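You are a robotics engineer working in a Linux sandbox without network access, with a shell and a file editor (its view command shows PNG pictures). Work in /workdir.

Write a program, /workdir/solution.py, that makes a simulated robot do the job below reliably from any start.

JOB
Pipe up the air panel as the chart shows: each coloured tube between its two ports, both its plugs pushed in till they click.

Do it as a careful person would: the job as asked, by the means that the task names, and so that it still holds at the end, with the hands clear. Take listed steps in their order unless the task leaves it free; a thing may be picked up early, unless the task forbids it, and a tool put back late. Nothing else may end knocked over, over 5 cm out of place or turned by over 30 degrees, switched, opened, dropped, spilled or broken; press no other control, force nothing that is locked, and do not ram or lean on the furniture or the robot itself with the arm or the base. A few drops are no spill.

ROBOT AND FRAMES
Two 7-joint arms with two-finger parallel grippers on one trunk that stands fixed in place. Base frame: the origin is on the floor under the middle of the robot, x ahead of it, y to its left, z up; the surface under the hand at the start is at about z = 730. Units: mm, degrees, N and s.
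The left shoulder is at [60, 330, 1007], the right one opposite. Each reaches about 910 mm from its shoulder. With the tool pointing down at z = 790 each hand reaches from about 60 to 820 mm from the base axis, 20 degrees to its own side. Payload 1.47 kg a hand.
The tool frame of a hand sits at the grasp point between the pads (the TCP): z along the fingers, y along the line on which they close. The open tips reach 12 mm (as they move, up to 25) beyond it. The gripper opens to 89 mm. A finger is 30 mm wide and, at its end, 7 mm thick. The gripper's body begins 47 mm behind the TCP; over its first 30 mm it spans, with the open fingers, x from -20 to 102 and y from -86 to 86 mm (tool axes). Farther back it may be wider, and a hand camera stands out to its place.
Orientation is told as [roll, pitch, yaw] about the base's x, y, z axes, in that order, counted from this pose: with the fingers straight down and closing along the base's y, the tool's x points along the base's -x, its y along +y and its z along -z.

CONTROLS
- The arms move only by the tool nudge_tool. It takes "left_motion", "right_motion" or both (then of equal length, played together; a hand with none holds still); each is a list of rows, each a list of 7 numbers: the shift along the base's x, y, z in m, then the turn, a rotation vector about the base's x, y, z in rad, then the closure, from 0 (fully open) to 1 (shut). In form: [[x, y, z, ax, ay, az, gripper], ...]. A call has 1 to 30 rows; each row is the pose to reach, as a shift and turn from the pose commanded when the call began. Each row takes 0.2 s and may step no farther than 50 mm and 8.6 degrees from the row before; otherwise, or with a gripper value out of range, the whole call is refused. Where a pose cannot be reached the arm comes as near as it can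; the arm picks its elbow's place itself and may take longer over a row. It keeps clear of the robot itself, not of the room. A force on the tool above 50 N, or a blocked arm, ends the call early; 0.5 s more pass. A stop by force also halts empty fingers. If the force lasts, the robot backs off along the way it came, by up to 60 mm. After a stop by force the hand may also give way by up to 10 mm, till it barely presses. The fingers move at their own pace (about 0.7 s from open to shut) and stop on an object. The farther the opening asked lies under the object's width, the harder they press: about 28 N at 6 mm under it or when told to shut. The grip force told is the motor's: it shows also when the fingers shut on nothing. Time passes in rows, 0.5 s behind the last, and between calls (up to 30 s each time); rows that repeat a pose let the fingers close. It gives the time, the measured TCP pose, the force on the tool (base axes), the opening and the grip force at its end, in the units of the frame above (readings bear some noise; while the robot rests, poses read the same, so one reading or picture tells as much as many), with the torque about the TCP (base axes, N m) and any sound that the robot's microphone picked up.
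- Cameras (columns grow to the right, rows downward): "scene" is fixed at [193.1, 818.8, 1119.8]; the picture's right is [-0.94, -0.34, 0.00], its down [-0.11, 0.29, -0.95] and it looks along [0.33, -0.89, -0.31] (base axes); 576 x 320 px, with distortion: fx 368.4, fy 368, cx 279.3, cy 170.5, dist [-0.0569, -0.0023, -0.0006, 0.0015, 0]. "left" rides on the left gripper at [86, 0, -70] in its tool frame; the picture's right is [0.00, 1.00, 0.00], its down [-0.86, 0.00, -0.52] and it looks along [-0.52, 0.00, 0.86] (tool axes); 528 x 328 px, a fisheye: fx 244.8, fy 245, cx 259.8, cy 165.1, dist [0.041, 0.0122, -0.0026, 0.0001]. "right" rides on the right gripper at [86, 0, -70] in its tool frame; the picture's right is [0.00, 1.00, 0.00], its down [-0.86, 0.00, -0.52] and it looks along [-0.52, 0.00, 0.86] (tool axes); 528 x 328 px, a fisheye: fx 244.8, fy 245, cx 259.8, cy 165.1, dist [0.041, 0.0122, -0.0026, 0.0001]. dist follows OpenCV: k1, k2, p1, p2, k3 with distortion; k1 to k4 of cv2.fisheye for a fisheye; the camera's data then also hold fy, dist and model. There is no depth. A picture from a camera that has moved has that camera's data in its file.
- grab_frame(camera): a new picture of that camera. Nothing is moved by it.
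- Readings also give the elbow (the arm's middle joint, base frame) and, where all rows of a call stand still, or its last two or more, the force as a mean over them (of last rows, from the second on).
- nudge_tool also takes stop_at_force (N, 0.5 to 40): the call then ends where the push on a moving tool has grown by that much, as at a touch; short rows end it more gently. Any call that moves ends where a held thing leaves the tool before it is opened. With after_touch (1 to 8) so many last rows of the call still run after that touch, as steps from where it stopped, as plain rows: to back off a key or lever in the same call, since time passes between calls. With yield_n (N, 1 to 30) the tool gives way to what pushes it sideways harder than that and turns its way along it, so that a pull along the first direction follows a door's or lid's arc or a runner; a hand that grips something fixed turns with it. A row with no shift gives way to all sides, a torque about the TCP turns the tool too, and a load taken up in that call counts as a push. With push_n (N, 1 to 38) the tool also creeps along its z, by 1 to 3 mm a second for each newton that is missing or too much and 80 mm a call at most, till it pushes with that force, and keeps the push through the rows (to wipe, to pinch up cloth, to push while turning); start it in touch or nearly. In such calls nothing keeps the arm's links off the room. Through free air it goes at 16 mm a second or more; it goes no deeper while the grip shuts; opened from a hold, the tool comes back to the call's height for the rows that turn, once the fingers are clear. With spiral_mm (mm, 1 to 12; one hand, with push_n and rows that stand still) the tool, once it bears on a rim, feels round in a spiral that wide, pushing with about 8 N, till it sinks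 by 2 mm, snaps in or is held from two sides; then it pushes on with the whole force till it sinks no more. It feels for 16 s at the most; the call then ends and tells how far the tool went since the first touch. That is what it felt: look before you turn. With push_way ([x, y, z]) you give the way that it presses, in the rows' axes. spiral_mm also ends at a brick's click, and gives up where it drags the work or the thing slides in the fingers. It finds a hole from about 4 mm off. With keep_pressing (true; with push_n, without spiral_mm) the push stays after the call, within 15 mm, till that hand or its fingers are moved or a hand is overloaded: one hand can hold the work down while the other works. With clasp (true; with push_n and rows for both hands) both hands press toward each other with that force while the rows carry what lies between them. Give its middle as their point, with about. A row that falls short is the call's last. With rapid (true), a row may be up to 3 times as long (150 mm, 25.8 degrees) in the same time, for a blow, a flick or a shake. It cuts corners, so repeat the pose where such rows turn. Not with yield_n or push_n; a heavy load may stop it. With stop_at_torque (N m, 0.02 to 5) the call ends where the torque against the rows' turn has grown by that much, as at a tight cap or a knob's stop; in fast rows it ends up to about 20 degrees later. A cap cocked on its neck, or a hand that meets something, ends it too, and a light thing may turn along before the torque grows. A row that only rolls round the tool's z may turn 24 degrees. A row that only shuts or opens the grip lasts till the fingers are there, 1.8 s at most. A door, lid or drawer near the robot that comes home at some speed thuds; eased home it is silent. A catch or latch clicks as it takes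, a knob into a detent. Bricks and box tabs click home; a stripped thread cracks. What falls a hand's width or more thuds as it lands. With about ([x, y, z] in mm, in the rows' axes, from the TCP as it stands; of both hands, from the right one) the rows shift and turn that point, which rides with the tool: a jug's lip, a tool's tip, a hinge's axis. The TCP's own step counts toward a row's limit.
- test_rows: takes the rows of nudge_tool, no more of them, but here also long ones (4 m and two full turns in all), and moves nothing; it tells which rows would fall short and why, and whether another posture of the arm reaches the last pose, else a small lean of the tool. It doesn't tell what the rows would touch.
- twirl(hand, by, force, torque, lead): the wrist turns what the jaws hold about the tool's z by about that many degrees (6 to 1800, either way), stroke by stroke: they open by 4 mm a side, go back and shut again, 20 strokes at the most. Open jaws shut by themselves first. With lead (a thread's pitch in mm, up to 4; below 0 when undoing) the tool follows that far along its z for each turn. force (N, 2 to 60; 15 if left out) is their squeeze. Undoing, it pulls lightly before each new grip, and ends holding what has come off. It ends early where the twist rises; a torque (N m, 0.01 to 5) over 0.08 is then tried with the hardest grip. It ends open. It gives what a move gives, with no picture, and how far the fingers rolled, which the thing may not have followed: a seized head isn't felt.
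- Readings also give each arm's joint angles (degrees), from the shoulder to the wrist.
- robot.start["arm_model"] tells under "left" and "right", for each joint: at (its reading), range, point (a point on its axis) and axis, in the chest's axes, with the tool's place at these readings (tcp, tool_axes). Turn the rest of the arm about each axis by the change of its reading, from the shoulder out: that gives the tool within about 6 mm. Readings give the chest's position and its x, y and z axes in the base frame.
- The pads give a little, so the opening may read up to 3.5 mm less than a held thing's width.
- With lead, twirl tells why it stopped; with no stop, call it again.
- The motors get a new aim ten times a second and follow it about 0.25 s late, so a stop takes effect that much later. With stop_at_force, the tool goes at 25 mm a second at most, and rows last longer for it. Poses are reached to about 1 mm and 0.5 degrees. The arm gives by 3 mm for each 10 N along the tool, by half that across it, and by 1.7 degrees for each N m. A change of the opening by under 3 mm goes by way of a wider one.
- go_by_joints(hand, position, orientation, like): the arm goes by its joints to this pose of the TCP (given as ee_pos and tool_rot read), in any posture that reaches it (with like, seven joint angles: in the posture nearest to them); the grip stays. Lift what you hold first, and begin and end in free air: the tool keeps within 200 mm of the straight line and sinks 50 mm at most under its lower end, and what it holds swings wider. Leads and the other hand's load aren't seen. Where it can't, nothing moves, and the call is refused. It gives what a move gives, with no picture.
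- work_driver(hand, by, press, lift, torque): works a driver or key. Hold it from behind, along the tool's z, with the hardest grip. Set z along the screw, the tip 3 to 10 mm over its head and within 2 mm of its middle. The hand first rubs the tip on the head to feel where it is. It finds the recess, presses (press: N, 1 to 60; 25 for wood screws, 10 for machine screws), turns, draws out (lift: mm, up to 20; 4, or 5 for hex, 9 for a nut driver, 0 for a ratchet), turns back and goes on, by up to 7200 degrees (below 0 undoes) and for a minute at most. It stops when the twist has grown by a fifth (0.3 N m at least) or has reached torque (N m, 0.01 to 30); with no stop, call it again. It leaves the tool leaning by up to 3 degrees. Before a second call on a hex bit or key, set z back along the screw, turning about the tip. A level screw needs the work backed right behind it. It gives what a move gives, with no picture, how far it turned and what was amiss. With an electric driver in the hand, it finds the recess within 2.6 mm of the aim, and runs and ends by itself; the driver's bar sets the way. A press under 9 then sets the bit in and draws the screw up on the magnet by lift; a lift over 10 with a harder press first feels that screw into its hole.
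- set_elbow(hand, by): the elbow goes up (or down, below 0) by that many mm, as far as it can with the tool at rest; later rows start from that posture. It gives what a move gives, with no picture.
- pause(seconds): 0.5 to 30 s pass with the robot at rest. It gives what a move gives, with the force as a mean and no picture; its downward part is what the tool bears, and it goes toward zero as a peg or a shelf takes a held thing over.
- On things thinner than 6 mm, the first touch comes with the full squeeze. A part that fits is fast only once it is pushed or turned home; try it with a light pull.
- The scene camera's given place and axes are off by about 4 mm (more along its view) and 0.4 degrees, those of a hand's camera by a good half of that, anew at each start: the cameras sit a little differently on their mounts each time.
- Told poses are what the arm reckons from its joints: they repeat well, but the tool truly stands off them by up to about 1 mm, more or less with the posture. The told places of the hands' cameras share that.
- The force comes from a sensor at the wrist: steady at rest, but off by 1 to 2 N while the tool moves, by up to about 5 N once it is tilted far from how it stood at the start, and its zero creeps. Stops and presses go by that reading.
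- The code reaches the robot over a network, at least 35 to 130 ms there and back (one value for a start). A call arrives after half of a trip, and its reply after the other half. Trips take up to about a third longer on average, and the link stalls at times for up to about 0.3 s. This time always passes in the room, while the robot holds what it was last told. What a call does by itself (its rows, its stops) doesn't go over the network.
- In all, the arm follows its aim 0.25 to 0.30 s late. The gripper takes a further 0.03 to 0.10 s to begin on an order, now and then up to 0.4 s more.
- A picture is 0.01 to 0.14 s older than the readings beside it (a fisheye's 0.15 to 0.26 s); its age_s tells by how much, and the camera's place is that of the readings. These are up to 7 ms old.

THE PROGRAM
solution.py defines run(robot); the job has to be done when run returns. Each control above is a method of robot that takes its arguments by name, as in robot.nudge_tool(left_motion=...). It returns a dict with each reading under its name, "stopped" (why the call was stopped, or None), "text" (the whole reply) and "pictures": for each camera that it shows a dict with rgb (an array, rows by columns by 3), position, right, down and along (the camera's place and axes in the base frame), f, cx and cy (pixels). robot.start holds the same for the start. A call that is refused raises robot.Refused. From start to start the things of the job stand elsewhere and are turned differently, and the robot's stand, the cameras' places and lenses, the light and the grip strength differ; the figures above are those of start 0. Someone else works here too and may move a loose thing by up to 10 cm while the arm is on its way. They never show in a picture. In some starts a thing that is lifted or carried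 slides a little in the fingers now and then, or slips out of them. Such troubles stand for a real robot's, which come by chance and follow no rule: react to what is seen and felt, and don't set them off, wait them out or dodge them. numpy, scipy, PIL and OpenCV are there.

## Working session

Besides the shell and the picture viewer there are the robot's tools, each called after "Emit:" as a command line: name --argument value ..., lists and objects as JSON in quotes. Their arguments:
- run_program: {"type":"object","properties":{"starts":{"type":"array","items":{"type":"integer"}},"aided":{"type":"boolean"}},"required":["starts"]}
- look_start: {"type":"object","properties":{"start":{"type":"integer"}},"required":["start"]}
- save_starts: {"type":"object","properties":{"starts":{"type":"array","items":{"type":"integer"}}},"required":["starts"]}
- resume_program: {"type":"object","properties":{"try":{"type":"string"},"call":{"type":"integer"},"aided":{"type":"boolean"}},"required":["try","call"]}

Start 0 reads:
time: 0.0
left_ee_pos: [425.7, 181.3, 1058.1]
left_tool_rot: [0.0, -0.1, 0.0]
left_wrist_force: [0.0, 0.0, 0.0]
left_wrist_torque: [0.0, 0.0, 0.0]
left_width: 88.8
left_grip_force: 0.1
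left_joint angles: [39.1, -17.1, -14.6, 118.9, -4.3, 77.7, -154.0]
left_elbow: [39.1, 363.9, 1302.1]
right_ee_pos: [405.7, -221.0, 1064.4]
right_tool_rot: [-0.1, 0.0, 0.0]
right_wrist_force: [0.0, 0.0, 0.0]
right_wrist_torque: [0.0, 0.0, 0.0]
right_width: 88.8
right_grip_force: 0.0
right_joint angles: [77.8, -35.5, -44.6, 121.8, -24.2, 85.7, -139.0]
right_elbow: [66.1, -474.1, 1266.8]
chest position: [0.1, 0.1, 1007.1]
chest axes: [[1.0, -0.0002, 0.0], [0.0002, 1.0, 0.0], [0.0, 0.0, 1.0]]
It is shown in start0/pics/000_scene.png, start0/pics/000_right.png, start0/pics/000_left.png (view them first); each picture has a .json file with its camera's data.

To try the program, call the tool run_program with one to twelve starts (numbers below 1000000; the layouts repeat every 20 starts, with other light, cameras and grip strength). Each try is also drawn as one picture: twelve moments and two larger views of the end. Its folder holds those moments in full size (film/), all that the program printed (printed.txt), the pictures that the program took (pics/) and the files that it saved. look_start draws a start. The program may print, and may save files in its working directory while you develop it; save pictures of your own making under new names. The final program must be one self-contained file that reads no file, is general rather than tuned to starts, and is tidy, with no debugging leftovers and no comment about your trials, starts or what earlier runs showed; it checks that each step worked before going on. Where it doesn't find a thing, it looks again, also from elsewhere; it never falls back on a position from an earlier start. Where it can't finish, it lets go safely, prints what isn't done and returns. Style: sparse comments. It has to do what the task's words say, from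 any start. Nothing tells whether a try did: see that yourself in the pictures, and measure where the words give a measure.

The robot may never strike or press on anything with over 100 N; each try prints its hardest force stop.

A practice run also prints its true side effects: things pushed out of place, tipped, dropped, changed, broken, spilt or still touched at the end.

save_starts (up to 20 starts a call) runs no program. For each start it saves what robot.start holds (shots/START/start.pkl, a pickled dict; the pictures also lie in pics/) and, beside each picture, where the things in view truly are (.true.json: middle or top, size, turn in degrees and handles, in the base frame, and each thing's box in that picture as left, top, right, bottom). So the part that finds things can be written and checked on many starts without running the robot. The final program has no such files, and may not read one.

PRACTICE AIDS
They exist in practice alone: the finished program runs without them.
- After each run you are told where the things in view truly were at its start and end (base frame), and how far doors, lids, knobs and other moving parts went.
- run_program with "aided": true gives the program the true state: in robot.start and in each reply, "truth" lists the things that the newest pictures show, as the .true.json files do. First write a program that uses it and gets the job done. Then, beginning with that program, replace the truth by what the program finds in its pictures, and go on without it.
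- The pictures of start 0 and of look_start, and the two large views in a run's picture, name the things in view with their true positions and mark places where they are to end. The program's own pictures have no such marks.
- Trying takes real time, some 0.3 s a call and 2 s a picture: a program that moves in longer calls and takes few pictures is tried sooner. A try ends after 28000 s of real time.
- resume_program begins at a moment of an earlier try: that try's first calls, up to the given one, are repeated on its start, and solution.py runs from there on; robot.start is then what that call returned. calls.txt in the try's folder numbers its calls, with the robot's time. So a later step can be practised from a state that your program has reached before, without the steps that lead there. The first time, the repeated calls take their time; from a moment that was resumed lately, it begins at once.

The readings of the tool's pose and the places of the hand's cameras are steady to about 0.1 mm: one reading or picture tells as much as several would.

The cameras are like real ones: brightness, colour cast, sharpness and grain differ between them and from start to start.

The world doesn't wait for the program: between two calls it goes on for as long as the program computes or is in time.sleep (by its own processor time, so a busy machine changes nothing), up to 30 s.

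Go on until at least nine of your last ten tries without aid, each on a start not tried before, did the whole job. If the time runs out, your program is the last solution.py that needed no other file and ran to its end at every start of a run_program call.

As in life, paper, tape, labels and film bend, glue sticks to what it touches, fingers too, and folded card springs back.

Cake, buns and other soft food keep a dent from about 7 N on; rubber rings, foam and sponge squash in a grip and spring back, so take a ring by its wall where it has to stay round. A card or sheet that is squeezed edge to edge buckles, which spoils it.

```bash
cd /workdir; ls -laR . | head -50; cat start0/pics/*.json; nproc; free -g; python3 -c "import cv2, scipy, numpy; print(cv2.__version__, scipy.__version__, numpy.__version__)"; pip list 2>/dev/null
```

```text
.:
total 16
drwxr-xr-x  4 agent agent 4096 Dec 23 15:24 .
drwxr-xr-x 22 root  root  4096 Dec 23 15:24 ..
drwxr-xr-x  2 agent agent 4096 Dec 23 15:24 pics
drwxr-xr-x  3 agent agent 4096 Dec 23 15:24 start0

./pics:
total 8
drwxr-xr-x 2 agent agent 4096 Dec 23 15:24 .
drwxr-xr-x 4 agent agent 4096 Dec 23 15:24 ..

./start0:
total 12
drwxr-xr-x 3 agent agent 4096 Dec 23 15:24 .
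drwxr-xr-x 4 agent agent 4096 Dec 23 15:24 ..
drwxr-xr-x 2 agent agent 4096 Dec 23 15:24 pics

./start0/pics:
total 836
drwxr-xr-x 2 agent agent   4096 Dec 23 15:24 .
drwxr-xr-x 3 agent agent   4096 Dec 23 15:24 ..
-rw-r--r-- 1 agent agent    269 Jan  1  1970 000_left.json
-rw-r--r-- 1 agent agent 285782 Jan  1  1970 000_left.png
-rw-r--r-- 1 agent agent    270 Jan  1  1970 000_right.json
-rw-r--r-- 1 agent agent 246734 Jan  1  1970 000_right.png
-rw-r--r-- 1 agent agent    277 Jan  1  1970 000_scene.json
-rw-r--r-- 1 agent agent 298595 Jan  1  1970 000_scene.png
{"position": [339.1, 180.0, 1127.9], "right": [0.001, 1.0, -0.0012], "down": [0.8556, -0.0002, 0.5176], "along": [0.5176, -0.0016, -0.8556], "f": 244.8, "cx": 259.8, "cy": 165.1, "fy": 245.0, "dist": [0.041, 0.0122, -0.0026, 0.0001], "model": "fisheye", "age_s": 0.237}{"position": [320.7, -220.4, 1134.2], "right": [0.0001, 1.0, -0.0027], "down": [0.8564, 0.0013, 0.5163], "along": [0.5163, -0.0023, -0.8564], "f": 244.8, "cx": 259.8, "cy": 165.1, "fy": 245.0, "dist": [0.041, 0.0122, -0.0026, 0.0001], "model": "fisheye", "age_s": 0.217}{"position": [193.1, 818.8, 1119.8], "right": [-0.9394, -0.3428, 0.0], "down": [-0.1054, 0.2888, -0.9516], "along": [0.3262, -0.8939, -0.3074], "f": 368.4, "cx": 279.3, "cy": 170.5, "fy": 368.0, "dist": [-0.0569, -0.0023, -0.0006, 0.0015, 0], "model": "radial", "age_s": 0.071}2
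               total        used        free      shared  buff/cache   available
Mem:               3           0           3           0           0           3
Swap:              0           0           0
4.12.0 1.16.1 2.3.5
```

View /workdir/start0/pics/000_scene.png

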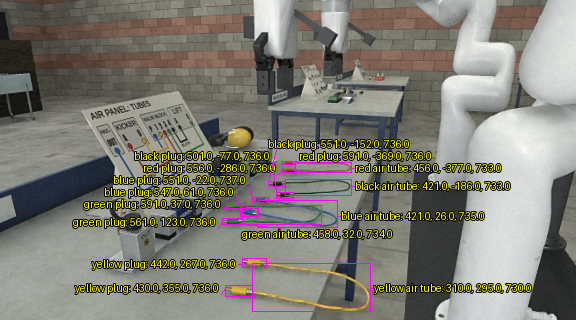

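View /workdir/start0/pics/000_right.png

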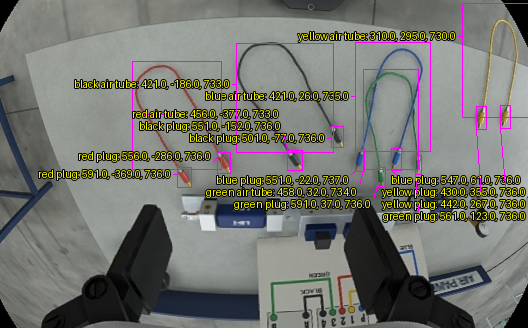

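View /workdir/start0/pics/000_left.png

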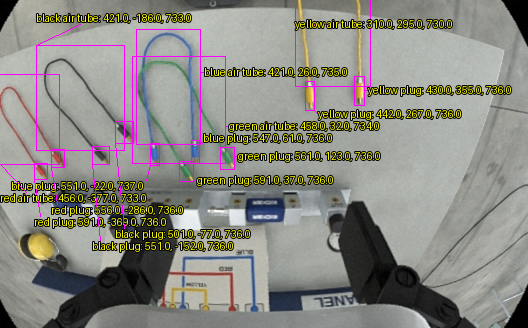

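Emit:
save_starts --starts '[0,1,2,3,4,5,6,7,8,9,10,11,12,13,14,15,16,17,18,19]'

```text
shots/0: start.pkl, pics/000_scene.true.json, pics/000_right.true.json, pics/000_left.true.json
shots/1: start.pkl, pics/000_scene.true.json, pics/000_right.true.json, pics/000_left.true.json
shots/2: start.pkl, pics/000_scene.true.json, pics/000_right.true.json, pics/000_left.true.json
shots/3: start.pkl, pics/000_scene.true.json, pics/000_right.true.json, pics/000_left.true.json
shots/4: start.pkl, pics/000_scene.true.json, pics/000_right.true.json, pics/000_left.true.json
shots/5: start.pkl, pics/000_scene.true.json, pics/000_right.true.json, pics/000_left.true.json
shots/6: start.pkl, pics/000_scene.true.json, pics/000_right.true.json, pics/000_left.true.json
shots/7: start.pkl, pics/000_scene.true.json, pics/000_right.true.json, pics/000_left.true.json
shots/8: start.pkl, pics/000_scene.true.json, pics/000_right.true.json, pics/000_left.true.json
shots/9: start.pkl, pics/000_scene.true.json, pics/000_right.true.json, pics/000_left.true.json
shots/10: start.pkl, pics/000_scene.true.json, pics/000_right.true.json, pics/000_left.true.json
shots/11: start.pkl, pics/000_scene.true.json, pics/000_right.true.json, pics/000_left.true.json
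shots/12: start.pkl, pics/000_scene.true.json, pics/000_right.true.json, pics/000_left.true.json
shots/13: start.pkl, pics/000_scene.true.json, pics/000_right.true.json, pics/000_left.true.json
shots/14: start.pkl, pics/000_scene.true.json, pics/000_right.true.json, pics/000_left.true.json
shots/15: start.pkl, pics/000_scene.true.json, pics/000_right.true.json, pics/000_left.true.json
shots/16: start.pkl, pics/000_scene.true.json, pics/000_right.true.json, pics/000_left.true.json
shots/17: start.pkl, pics/000_scene.true.json, pics/000_right.true.json, pics/000_left.true.json
shots/18: start.pkl, pics/000_scene.true.json, pics/000_right.true.json, pics/000_left.true.json
shots/19: start.pkl, pics/000_scene.true.json, pics/000_right.true.json, pics/000_left.true.json
```

```bash
cd /workdir; mkdir -p v; cat > mont.py <<'E'
import sys, cv2, numpy as np
def mont(files,out,cols=2,s=1.5):
    ims=[cv2.imread(f) for f in files]
    ims=[cv2.resize(i,None,fx=s,fy=s,interpolation=cv2.INTER_CUBIC) for i in ims]
    h=max(i.shape[0] for i in ims); w=max(i.shape[1] for i in ims)
    rows=(len(ims)+cols-1)//cols
    M=np.zeros((rows*h,cols*w,3),np.uint8)
    for k,i in enumerate(ims):
        cv2.putText(i,'/'.join(files[k].split('/')[-3:]),(4,14),0,0.45,(0,255,255),1)
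        M[(k//cols)*h:(k//cols)*h+i.shape[0],(k%cols)*w:(k%cols)*w+i.shape[1]]=i
    cv2.imwrite(out,M)
if __name__=='__main__':
    mont(sys.argv[4:],sys.argv[1],int(sys.argv[2]),float(sys.argv[3]))
E
python3 mont.py v/a.png 1 2.5 shots/0/pics/000_scene.png
python3 mont.py v/b.png 3 1.1 shots/{1,2,3,4}/pics/000_{scene,right,left}.png
python3 -c "
import pkgutil; print([m.name for m in pkgutil.iter_modules() if 'site-packages' in str(m.module_finder)])"
```

```text
['OpenGL', 'PIL', 'absl', 'etils', 'fsspec', 'glfw', 'importlib_resources', 'mujoco', 'numpy', 'scipy', 'typing_extensions', 'zipp']
```

View /workdir/v/a.png

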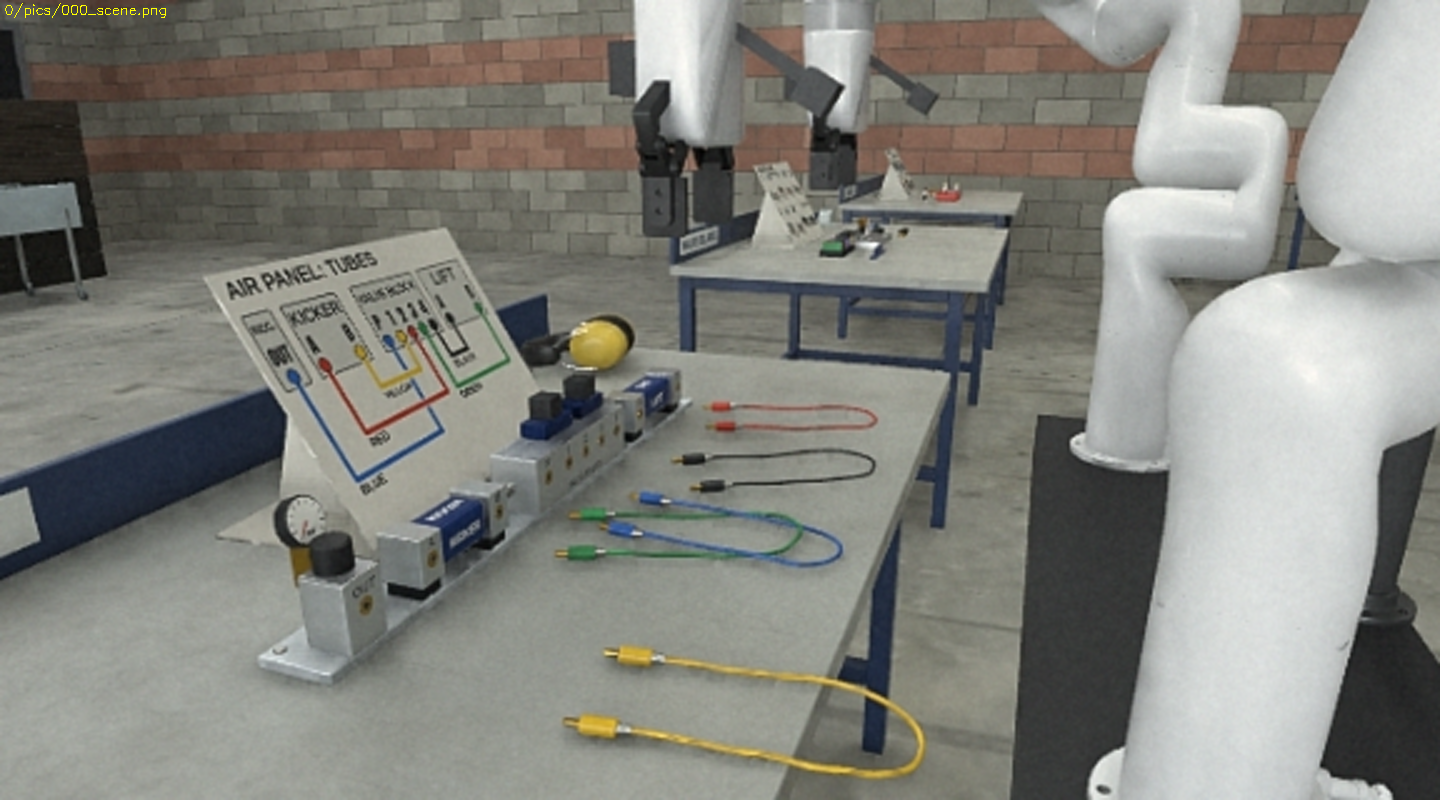

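View /workdir/v/b.png

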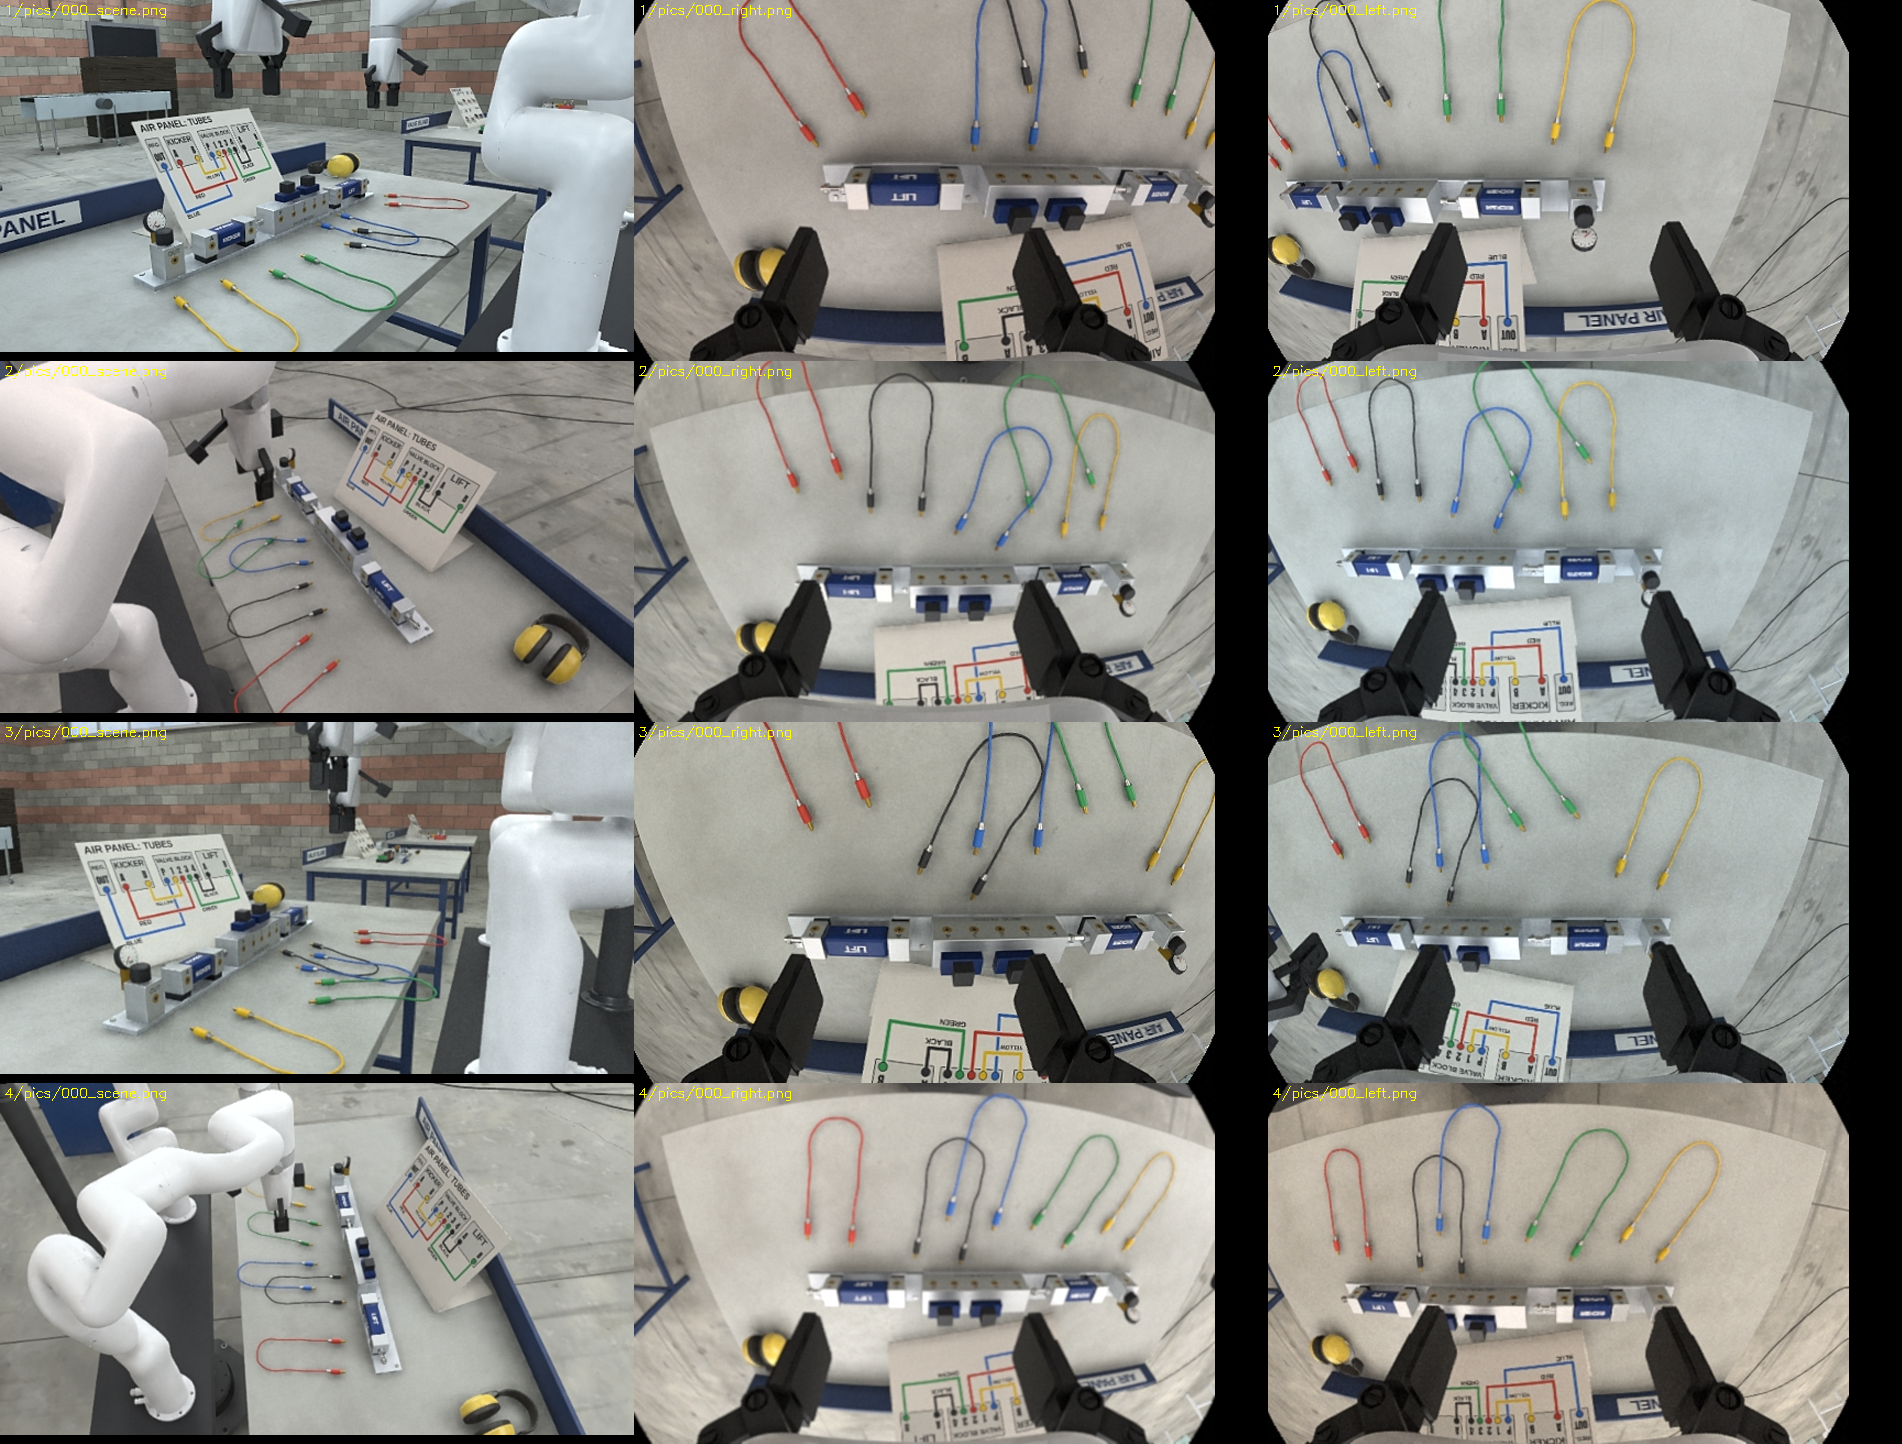

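```bash
cd /workdir; python3 mont.py v/a.png 3 1.1 shots/{5,6,7,8,9,10,11,12,13,14,15,16}/pics/000_scene.png
python3 mont.py v/b.png 3 1.1 shots/{17,18,19}/pics/000_{scene,right,left}.png
cat > top.py <<'E'
import json,cv2,numpy as np,pickle
M=[]
for s in range(20):
    T={}
    for c in ('scene','left','right'):
        for t in json.load(open(f'shots/{s}/pics/000_{c}.true.json'))['things']:
            T[(t['name'],tuple(t['centre']))]=t
    print(s,sorted(set(k[0] for k in T if 'plug' not in k[0] and 'tube' not in k[0])),[(k[0][:3],[int(v) for v in k[1]],int(t['yaw'])) for k,t in T.items() if 'plug' in k[0]])
    d=pickle.load(open(f'shots/{s}/start.pkl','rb'))
    print('   ',d['left_ee_pos'],d['left_tool_rot'],d['right_ee_pos'],d['right_tool_rot'],d['chest position'],d['pictures']['scene']['position'],d['pictures']['left']['f'],d['pictures']['right']['f'],d['pictures']['left']['rgb'].shape)
E
python3 top.py
```

```text
0 [] [('blu', [547, 61, 736], -92), ('blu', [551, -22, 737], -92), ('red', [556, -286, 736], -67), ('red', [591, -369, 736], -67), ('yel', [430, 355, 736], -82), ('yel', [442, 267, 736], -82), ('gre', [561, 123, 736], -67), ('gre', [591, 37, 736], -68), ('bla', [501, -77, 736], -56), ('bla', [551, -152, 736], -56)]
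    [425.7, 181.3, 1058.1] [0.0, -0.1, 0.0] [405.7, -221.0, 1064.4] [-0.1, 0.0, 0.0] [0.1, 0.1, 1007.1] [ 193.1  818.8 1119.8] 244.8 244.8 (328, 528, 3)
1 [] [('blu', [588, 86, 736], -88), ('blu', [591, -4, 736], -88), ('red', [542, -171, 736], -61), ('red', [586, -250, 736], -61), ('yel', [561, 524, 736], -100), ('yel', [546, 435, 736], -100), ('gre', [506, 349, 736], -93), ('gre', [502, 259, 736], -93), ('bla', [469, 145, 736], -69), ('bla', [501, 62, 736], -70)]
    [478.9, 433.8, 1073.4] [0.0, 0.0, 0.2] [537.0, -84.3, 1023.9] [-0.1, 0.1, -0.1] [0.0, 0.0, 1006.9] [  15.6  886.5 1090.3] 244.8 244.8 (328, 528, 3)
2 [] [('blu', [527, -15, 736], -113), ('blu', [492, -98, 736], -113), ('red', [381, -312, 736], -76), ('red', [403, -398, 736], -76), ('yel', [479, 202, 736], -83), ('yel', [498, 114, 736], -83), ('gre', [392, 145, 737], -54), ('gre', [446, 26, 736], -68), ('bla', [454, -169, 736], -95), ('bla', [446, -259, 736], -95)]
    [380.9, 90.8, 1127.6] [0.0, 0.0, 0.0] [352.8, -169.6, 1094.6] [0.0, 0.0, 0.0] [0.1, 0.2, 1007.0] [ 166.7 -735.1 1487.3] 244.8 244.8 (328, 528, 3)
3 [] [('blu', [456, 9, 736], -86), ('blu', [460, -79, 736], -96), ('red', [393, -233, 736], -72), ('red', [421, -318, 736], -72), ('yel', [498, 337, 736], -106), ('yel', [474, 251, 736], -106), ('gre', [370, 157, 736], -52), ('gre', [391, 69, 736], -59), ('bla', [535, -72, 736], -112), ('bla', [491, -153, 736], -111)]
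    [370.1, 127.2, 1105.9] [0.0, 0.0, 0.0] [434.4, -161.0, 1023.5] [0.0, -0.1, 0.0] [-0.0, 0.0, 1007.0] [ 118.6  879.4 1066.6] 244.8 244.8 (328, 528, 3)
4 [] [('blu', [467, 47, 736], -102), ('blu', [450, -42, 736], -102), ('red', [503, -226, 736], -101), ('red', [486, -315, 736], -101), ('yel', [510, 381, 736], -118), ('yel', [467, 302, 736], -118), ('gre', [505, 210, 736], -116), ('gre', [466, 129, 736], -116), ('bla', [542, -13, 736], -99), ('bla', [529, -102, 736], -99)]
    [354.0, 167.7, 1103.2] [-0.2, 0.0, 0.0] [380.1, -95.5, 1122.7] [0.1, -0.1, -0.1] [-0.1, 0.2, 1006.9] [ 353.9 -830.8 1875.3] 244.8 244.8 (328, 528, 3)
5 [] [('blu', [444, 181, 736], -90), ('blu', [443, 91, 736], -90), ('red', [373, -131, 736], -69), ('red', [404, -215, 736], -69), ('yel', [471, 507, 736], -99), ('yel', [457, 418, 736], -99), ('gre', [401, 313, 736], -97), ('gre', [391, 224, 736], -97), ('bla', [351, 126, 737], -61), ('bla', [394, 47, 736], -61)]
    [441.7, 435.1, 1025.1] [0.0, 0.1, -0.1] [499.5, 26.8, 1028.0] [0.0, 0.1, 0.0] [-0.1, -0.0, 1007.1] [ 126.2 1013.5 1067.9] 244.8 244.8 (328, 528, 3)
6 [] [('blu', [532, 21, 736], -104), ('blu', [505, -65, 736], -107), ('red', [477, -253, 736], -109), ('red', [448, -338, 736], -109), ('yel', [462, 376, 736], -83), ('yel', [472, 288, 736], -83), ('gre', [489, 195, 736], -61), ('gre', [507, 114, 736], -58), ('bla', [574, -113, 736], -93), ('bla', [569, -203, 736], -93)]
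    [440.9, 142.5, 1031.5] [0.0, 0.1, 0.1] [414.1, -207.2, 1063.4] [0.0, -0.1, -0.1] [0.0, 0.0, 1007.1] [ 118.2   61.  2156.9] 244.8 244.8 (328, 528, 3)
7 [] [('blu', [439, 105, 736], -114), ('blu', [421, 13, 736], -114), ('red', [468, -202, 736], -125), ('red', [418, -276, 736], -125), ('yel', [354, 406, 736], -56), ('yel', [385, 320, 736], -60), ('gre', [419, 249, 736], -91), ('gre', [418, 165, 736], -86), ('bla', [410, -42, 736], -102), ('bla', [390, -130, 736], -97)]
    [385.2, 255.8, 1102.5] [0.1, -0.1, 0.0] [442.8, -137.0, 1036.6] [0.1, 0.0, -0.2] [0.2, -0.1, 1007.0] [  83.9  -20.7 1797. ] 244.8 244.8 (328, 528, 3)
8 [] [('blu', [552, 221, 736], -72), ('blu', [579, 134, 736], -73), ('red', [591, -119, 736], -123), ('red', [543, -195, 736], -123), ('yel', [521, 550, 736], -57), ('yel', [570, 475, 736], -57), ('gre', [523, 368, 736], -79), ('gre', [541, 279, 736], -79), ('bla', [541, 80, 737], -102), ('bla', [523, -9, 736], -103)]
    [457.9, 427.9, 1060.5] [0.0, 0.0, 0.0] [459.8, -54.9, 1111.8] [0.0, 0.0, -0.1] [-0.1, 0.0, 1006.8] [ 276.5 -633.7 1393.2] 244.8 244.8 (328, 528, 3)
9 [] [('blu', [476, 81, 736], -60), ('blu', [521, 3, 736], -60), ('red', [412, -208, 736], -86), ('red', [418, -298, 736], -86), ('yel', [478, 376, 736], -91), ('yel', [489, 289, 736], -92), ('gre', [449, 249, 737], -126), ('gre', [409, 162, 736], -123), ('bla', [507, -51, 736], -73), ('bla', [534, -137, 736], -73)]
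    [413.6, 208.0, 1070.8] [0.0, 0.0, 0.0] [448.3, -113.1, 1025.1] [0.1, 0.0, 0.0] [0.0, 0.1, 1007.1] [ -16.6  777.9 1179.7] 244.8 244.8 (328, 528, 3)
10 [] [('blu', [448, 91, 736], -83), ('blu', [469, 3, 736], -79), ('red', [385, -91, 736], -81), ('red', [398, -180, 736], -81), ('yel', [485, 544, 736], -116), ('yel', [445, 463, 736], -116), ('gre', [476, 364, 736], -108), ('gre', [447, 279, 736], -108), ('bla', [389, 52, 736], -90), ('bla', [389, -38, 736], -90)]
    [371.8, 417.5, 1079.1] [0.0, 0.0, -0.1] [462.5, 20.6, 1068.9] [0.1, -0.1, -0.1] [0.1, 0.1, 1007.1] [-121.1  905.3 1082.5] 244.8 244.8 (328, 528, 3)
11 [] [('blu', [468, -22, 736], -74), ('blu', [492, -109, 736], -76), ('red', [425, -105, 736], -81), ('red', [440, -194, 736], -81), ('yel', [530, 311, 736], -98), ('yel', [519, 221, 736], -98), ('gre', [431, 214, 736], -98), ('gre', [419, 125, 736], -98), ('bla', [488, -68, 736], -99), ('bla', [466, -159, 736], -97)]
    [358.1, 159.1, 1103.7] [-0.1, 0.0, 0.1] [372.1, -122.5, 1111.5] [0.0, 0.0, 0.0] [0.0, 0.1, 1007.0] [ 184.3  867.6 1222.4] 244.8 244.8 (328, 528, 3)
12 [] [('blu', [434, -7, 736], -104), ('blu', [403, -91, 736], -111), ('red', [469, -352, 736], -80), ('red', [484, -441, 736], -80), ('yel', [464, 290, 736], -118), ('yel', [422, 210, 736], -118), ('gre', [389, 146, 736], -74), ('gre', [412, 60, 736], -77), ('bla', [454, -139, 736], -80), ('bla', [470, -228, 736], -80)]
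    [452.0, 100.4, 1051.6] [0.0, 0.0, 0.0] [376.2, -269.3, 1113.3] [0.3, -0.2, 0.1] [0.1, -0.1, 1007.0] [  -4.1  620.9 1377.6] 244.8 244.8 (328, 528, 3)
13 [] [('blu', [431, 56, 736], -66), ('blu', [467, -26, 736], -66), ('red', [369, -136, 736], -71), ('red', [399, -221, 736], -71), ('yel', [398, 391, 736], -72), ('yel', [426, 305, 737], -73), ('gre', [495, 283, 736], -92), ('gre', [492, 193, 736], -92), ('bla', [358, 41, 736], -76), ('bla', [388, -43, 736], -68)]
    [476.6, 312.7, 1044.6] [0.0, 0.0, -0.1] [487.5, -119.5, 1033.2] [0.0, 0.0, 0.0] [0.1, 0.1, 1007.0] [ 185.6 -685.  1462.6] 244.8 244.8 (328, 528, 3)
14 [] [('blu', [631, 26, 736], -99), ('blu', [618, -63, 736], -99), ('red', [578, -253, 736], -84), ('red', [588, -343, 736], -84), ('yel', [551, 247, 736], -76), ('yel', [576, 162, 736], -77), ('gre', [512, 93, 736], -101), ('gre', [512, 4, 736], -93), ('bla', [540, -103, 736], -86), ('bla', [546, -193, 736], -86)]
    [415.0, 205.3, 1066.8] [0.0, 0.0, 0.0] [417.7, -199.2, 1046.9] [0.0, 0.0, -0.1] [-0.1, -0.1, 1007.0] [ 197.4  799.4 1143.5] 244.8 244.8 (328, 528, 3)
15 [] [('blu', [455, 141, 736], -62), ('blu', [471, 50, 736], -75), ('red', [503, -212, 736], -106), ('red', [478, -298, 736], -106), ('yel', [389, 462, 736], -65), ('yel', [427, 381, 736], -65), ('gre', [510, 245, 736], -78), ('gre', [529, 157, 736], -78), ('bla', [430, -27, 736], -80), ('bla', [478, -98, 736], -86)]
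    [458.2, 371.2, 1029.0] [0.0, 0.0, 0.0] [387.4, -56.9, 1049.9] [0.0, 0.0, 0.0] [0.1, -0.1, 1007.1] [ 409.3 -643.1 1510.7] 244.8 244.8 (328, 528, 3)
16 [] [('blu', [424, 126, 736], -106), ('blu', [411, 47, 736], -107), ('red', [408, -61, 736], -80), ('red', [424, -150, 736], -80), ('yel', [401, 435, 736], -60), ('yel', [447, 358, 736], -60), ('gre', [439, 271, 736], -82), ('gre', [449, 183, 736], -83), ('bla', [445, 94, 736], -92), ('bla', [454, 4, 736], -86)]
    [417.7, 276.0, 1080.6] [0.0, 0.0, 0.0] [460.1, -50.3, 1045.9] [0.0, 0.0, 0.0] [0.1, -0.0, 1007.2] [ 194.4  993.3 1100.3] 244.8 244.8 (328, 528, 3)
17 [] [('blu', [510, 147, 736], -59), ('blu', [555, 69, 736], -64), ('red', [514, -62, 736], -93), ('red', [511, -152, 736], -92), ('yel', [570, 484, 736], -121), ('yel', [523, 406, 736], -121), ('gre', [437, 177, 736], -78), ('gre', [456, 91, 737], -78), ('bla', [589, -28, 736], -105), ('bla', [564, -114, 736], -102)]
    [341.6, 192.1, 1125.6] [0.0, 0.0, 0.0] [377.3, -106.7, 1111.9] [0.0, 0.0, 0.0] [-0.1, 0.0, 1007.0] [ 367.1 1013.7 1088.9] 244.8 244.8 (328, 528, 3)
18 [] [('blu', [537, 94, 736], -65), ('blu', [576, 13, 736], -65), ('red', [434, -91, 737], -81), ('red', [447, -179, 736], -82), ('yel', [549, 430, 736], -78), ('yel', [567, 342, 736], -78), ('gre', [585, 273, 736], -91), ('gre', [584, 183, 736], -91), ('bla', [456, 35, 736], -56), ('bla', [506, -40, 736], -56)]
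    [414.0, 207.0, 1034.1] [0.0, 0.0, 0.0] [383.2, -82.8, 1087.2] [0.0, 0.0, 0.0] [-0.1, -0.0, 1007.0] [ 273.8  952.8 1073. ] 244.8 244.8 (328, 528, 3)
19 [] [('blu', [552, 119, 736], -69), ('blu', [584, 35, 736], -69), ('red', [532, -172, 736], -89), ('red', [534, -262, 736], -89), ('yel', [627, 493, 736], -112), ('yel', [593, 410, 736], -112), ('gre', [510, 261, 736], -65), ('gre', [547, 180, 736], -65), ('bla', [603, -39, 736], -68), ('bla', [637, -122, 736], -68)]
    [486.5, 311.6, 1025.8] [0.0, 0.0, 0.0] [377.2, -107.4, 1087.6] [0.0, -0.1, -0.1] [0.1, 0.2, 1007.0] [  52.8  887.3 1081.3] 244.8 244.8 (328, 528, 3)
```

View /workdir/v/a.png

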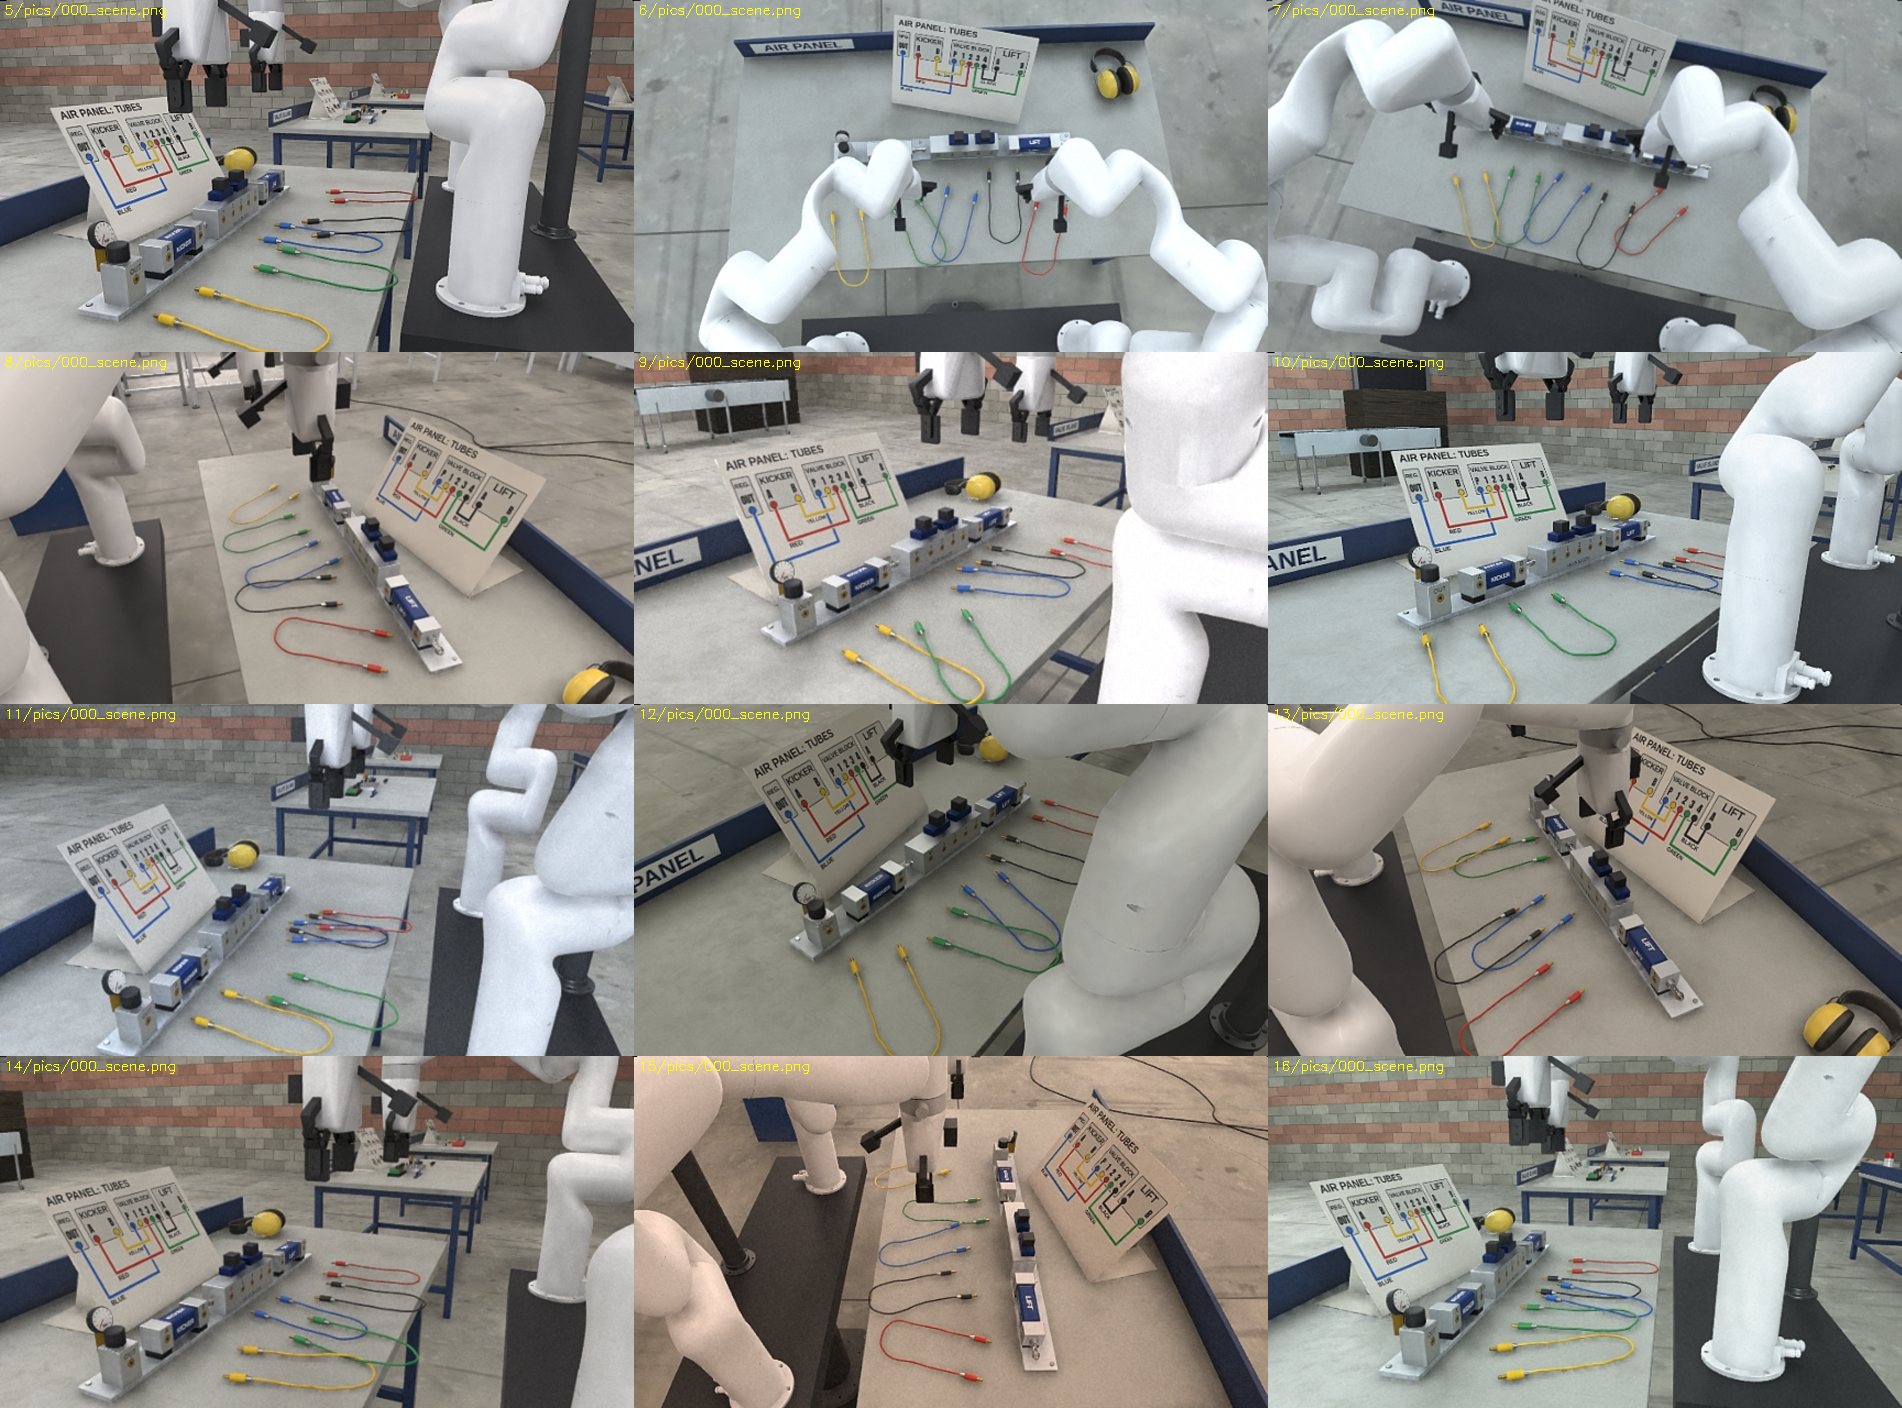

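View /workdir/v/b.png

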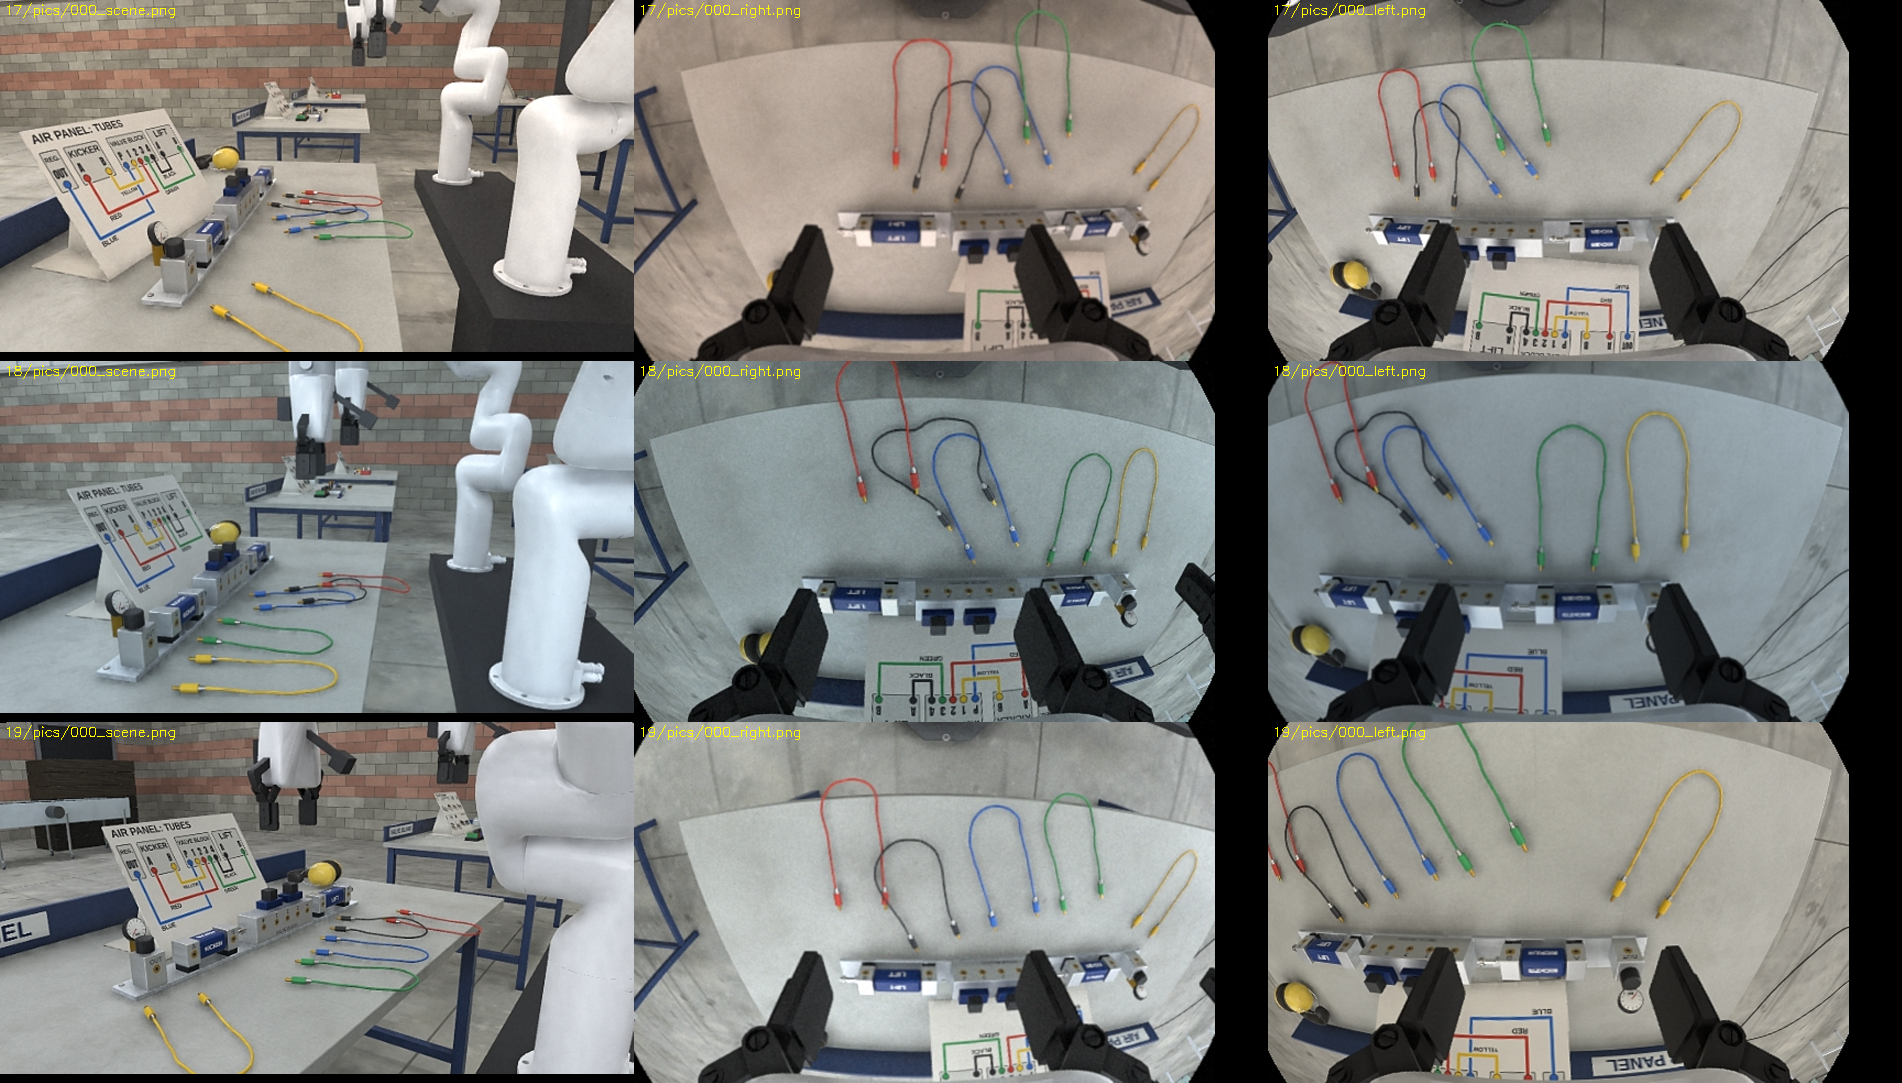

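```bash
cd /workdir; cat > lib.py <<'E'
import math
import numpy as np
import cv2
from scipy.spatial.transform import Rotation as Rot

R0 = np.diag([-1.0, 1.0, -1.0])

class Cam:
    def __init__(self, p):
        self.rgb = np.asarray(p["rgb"]) if "rgb" in p else None
        self.pos = np.array(p["position"], float)
        self.R = np.array([p["right"], p["down"], p["along"]], float)
        self.f = np.array([p["f"], p.get("fy", p["f"])], float)
        self.c = np.array([p["cx"], p["cy"]], float)
        self.k = np.array(p.get("dist", [0] * 5), float)
        self.fish = p.get("model") == "fisheye"
    def project(self, P):
        q = (np.asarray(P, float) - self.pos) @ self.R.T
        k = self.k
        if self.fish:
            r = np.hypot(q[..., 0], q[..., 1]) + 1e-9
            t = np.arctan2(r, q[..., 2]); t2 = t * t
            d = t * (1 + t2 * (k[0] + t2 * (k[1] + t2 * (k[2] + t2 * k[3]))))
            return q[..., :2] * (d / r)[..., None] * self.f + self.c
        x, y = q[..., 0] / q[..., 2], q[..., 1] / q[..., 2]
        r2 = x * x + y * y
        g = 1 + r2 * (k[0] + r2 * (k[1] + r2 * k[4]))
        u = x * g + 2 * k[2] * x * y + k[3] * (r2 + 2 * x * x)
        v = y * g + k[2] * (r2 + 2 * y * y) + 2 * k[3] * x * y
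        return np.stack([u, v], -1) * self.f + self.c
    def ray(self, uv):
        m = (np.asarray(uv, float) - self.c) / self.f
        k = self.k
        if self.fish:
            d = np.hypot(m[..., 0], m[..., 1]) + 1e-9
            t = d.copy()
            for _ in range(8):
                t2 = t * t
                t = d / (1 + t2 * (k[0] + t2 * (k[1] + t2 * (k[2] + t2 * k[3]))))
            q = np.concatenate([m * (np.sin(t) / d)[..., None], np.cos(t)[..., None]], -1)
        else:
            n = cv2.undistortPoints(m.reshape(-1, 1, 2), np.eye(3), k).reshape(m.shape)
            q = np.concatenate([n, np.ones(m.shape[:-1] + (1,))], -1)
            q /= np.linalg.norm(q, axis=-1, keepdims=True)
        return q @ self.R
    def on_z(self, uv, z):
        r = self.ray(uv)
        return self.pos + r * ((z - self.pos[2]) / r[..., 2])[..., None]
    def sample(self, P):
        uv = self.project(P).astype(np.float32)
        return cv2.remap(self.rgb, uv[..., 0], uv[..., 1], cv2.INTER_CUBIC)

def load(f):
    import json
    p = json.load(open(f[:-4] + '.json'))
    p['rgb'] = cv2.imread(f)[..., ::-1].copy()
    return Cam(p)

def tri(cams, uvs):
    A = np.zeros((3, 3)); b = np.zeros(3)
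    for c, uv in zip(cams, uvs):
        r = c.ray(np.array(uv, float)); M = np.eye(3) - np.outer(r, r)
        A += M; b += M @ c.pos
    return np.linalg.solve(A, b)
E
cat > t1.py <<'E'
from lib import *
out=[]
for z in (738,):
  for c in ('left','right','scene'):
    cam=load(f'shots/0/pics/000_{c}.png')
    X,Y=np.meshgrid(np.arange(900,450,-1.),np.arange(500,-450,-1.),indexing='ij')
    im=cam.sample(np.stack([X,Y,X*0+z],-1))[...,::-1].copy()
    for x in range(500,900,50): cv2.putText(im,str(x),(0,900-x+4),0,.4,(0,255,255)); cv2.line(im,(30,900-x),(45,900-x),(0,255,255))
    for y in range(-400,500,100): cv2.putText(im,str(y),(500-y,445),0,.4,(0,255,255)); cv2.line(im,(500-y,420),(500-y,435),(0,255,255))
    out.append(im)
cv2.imwrite('v/a.png',np.vstack(out))
E
python3 t1.py
```

```text
(no output)
```

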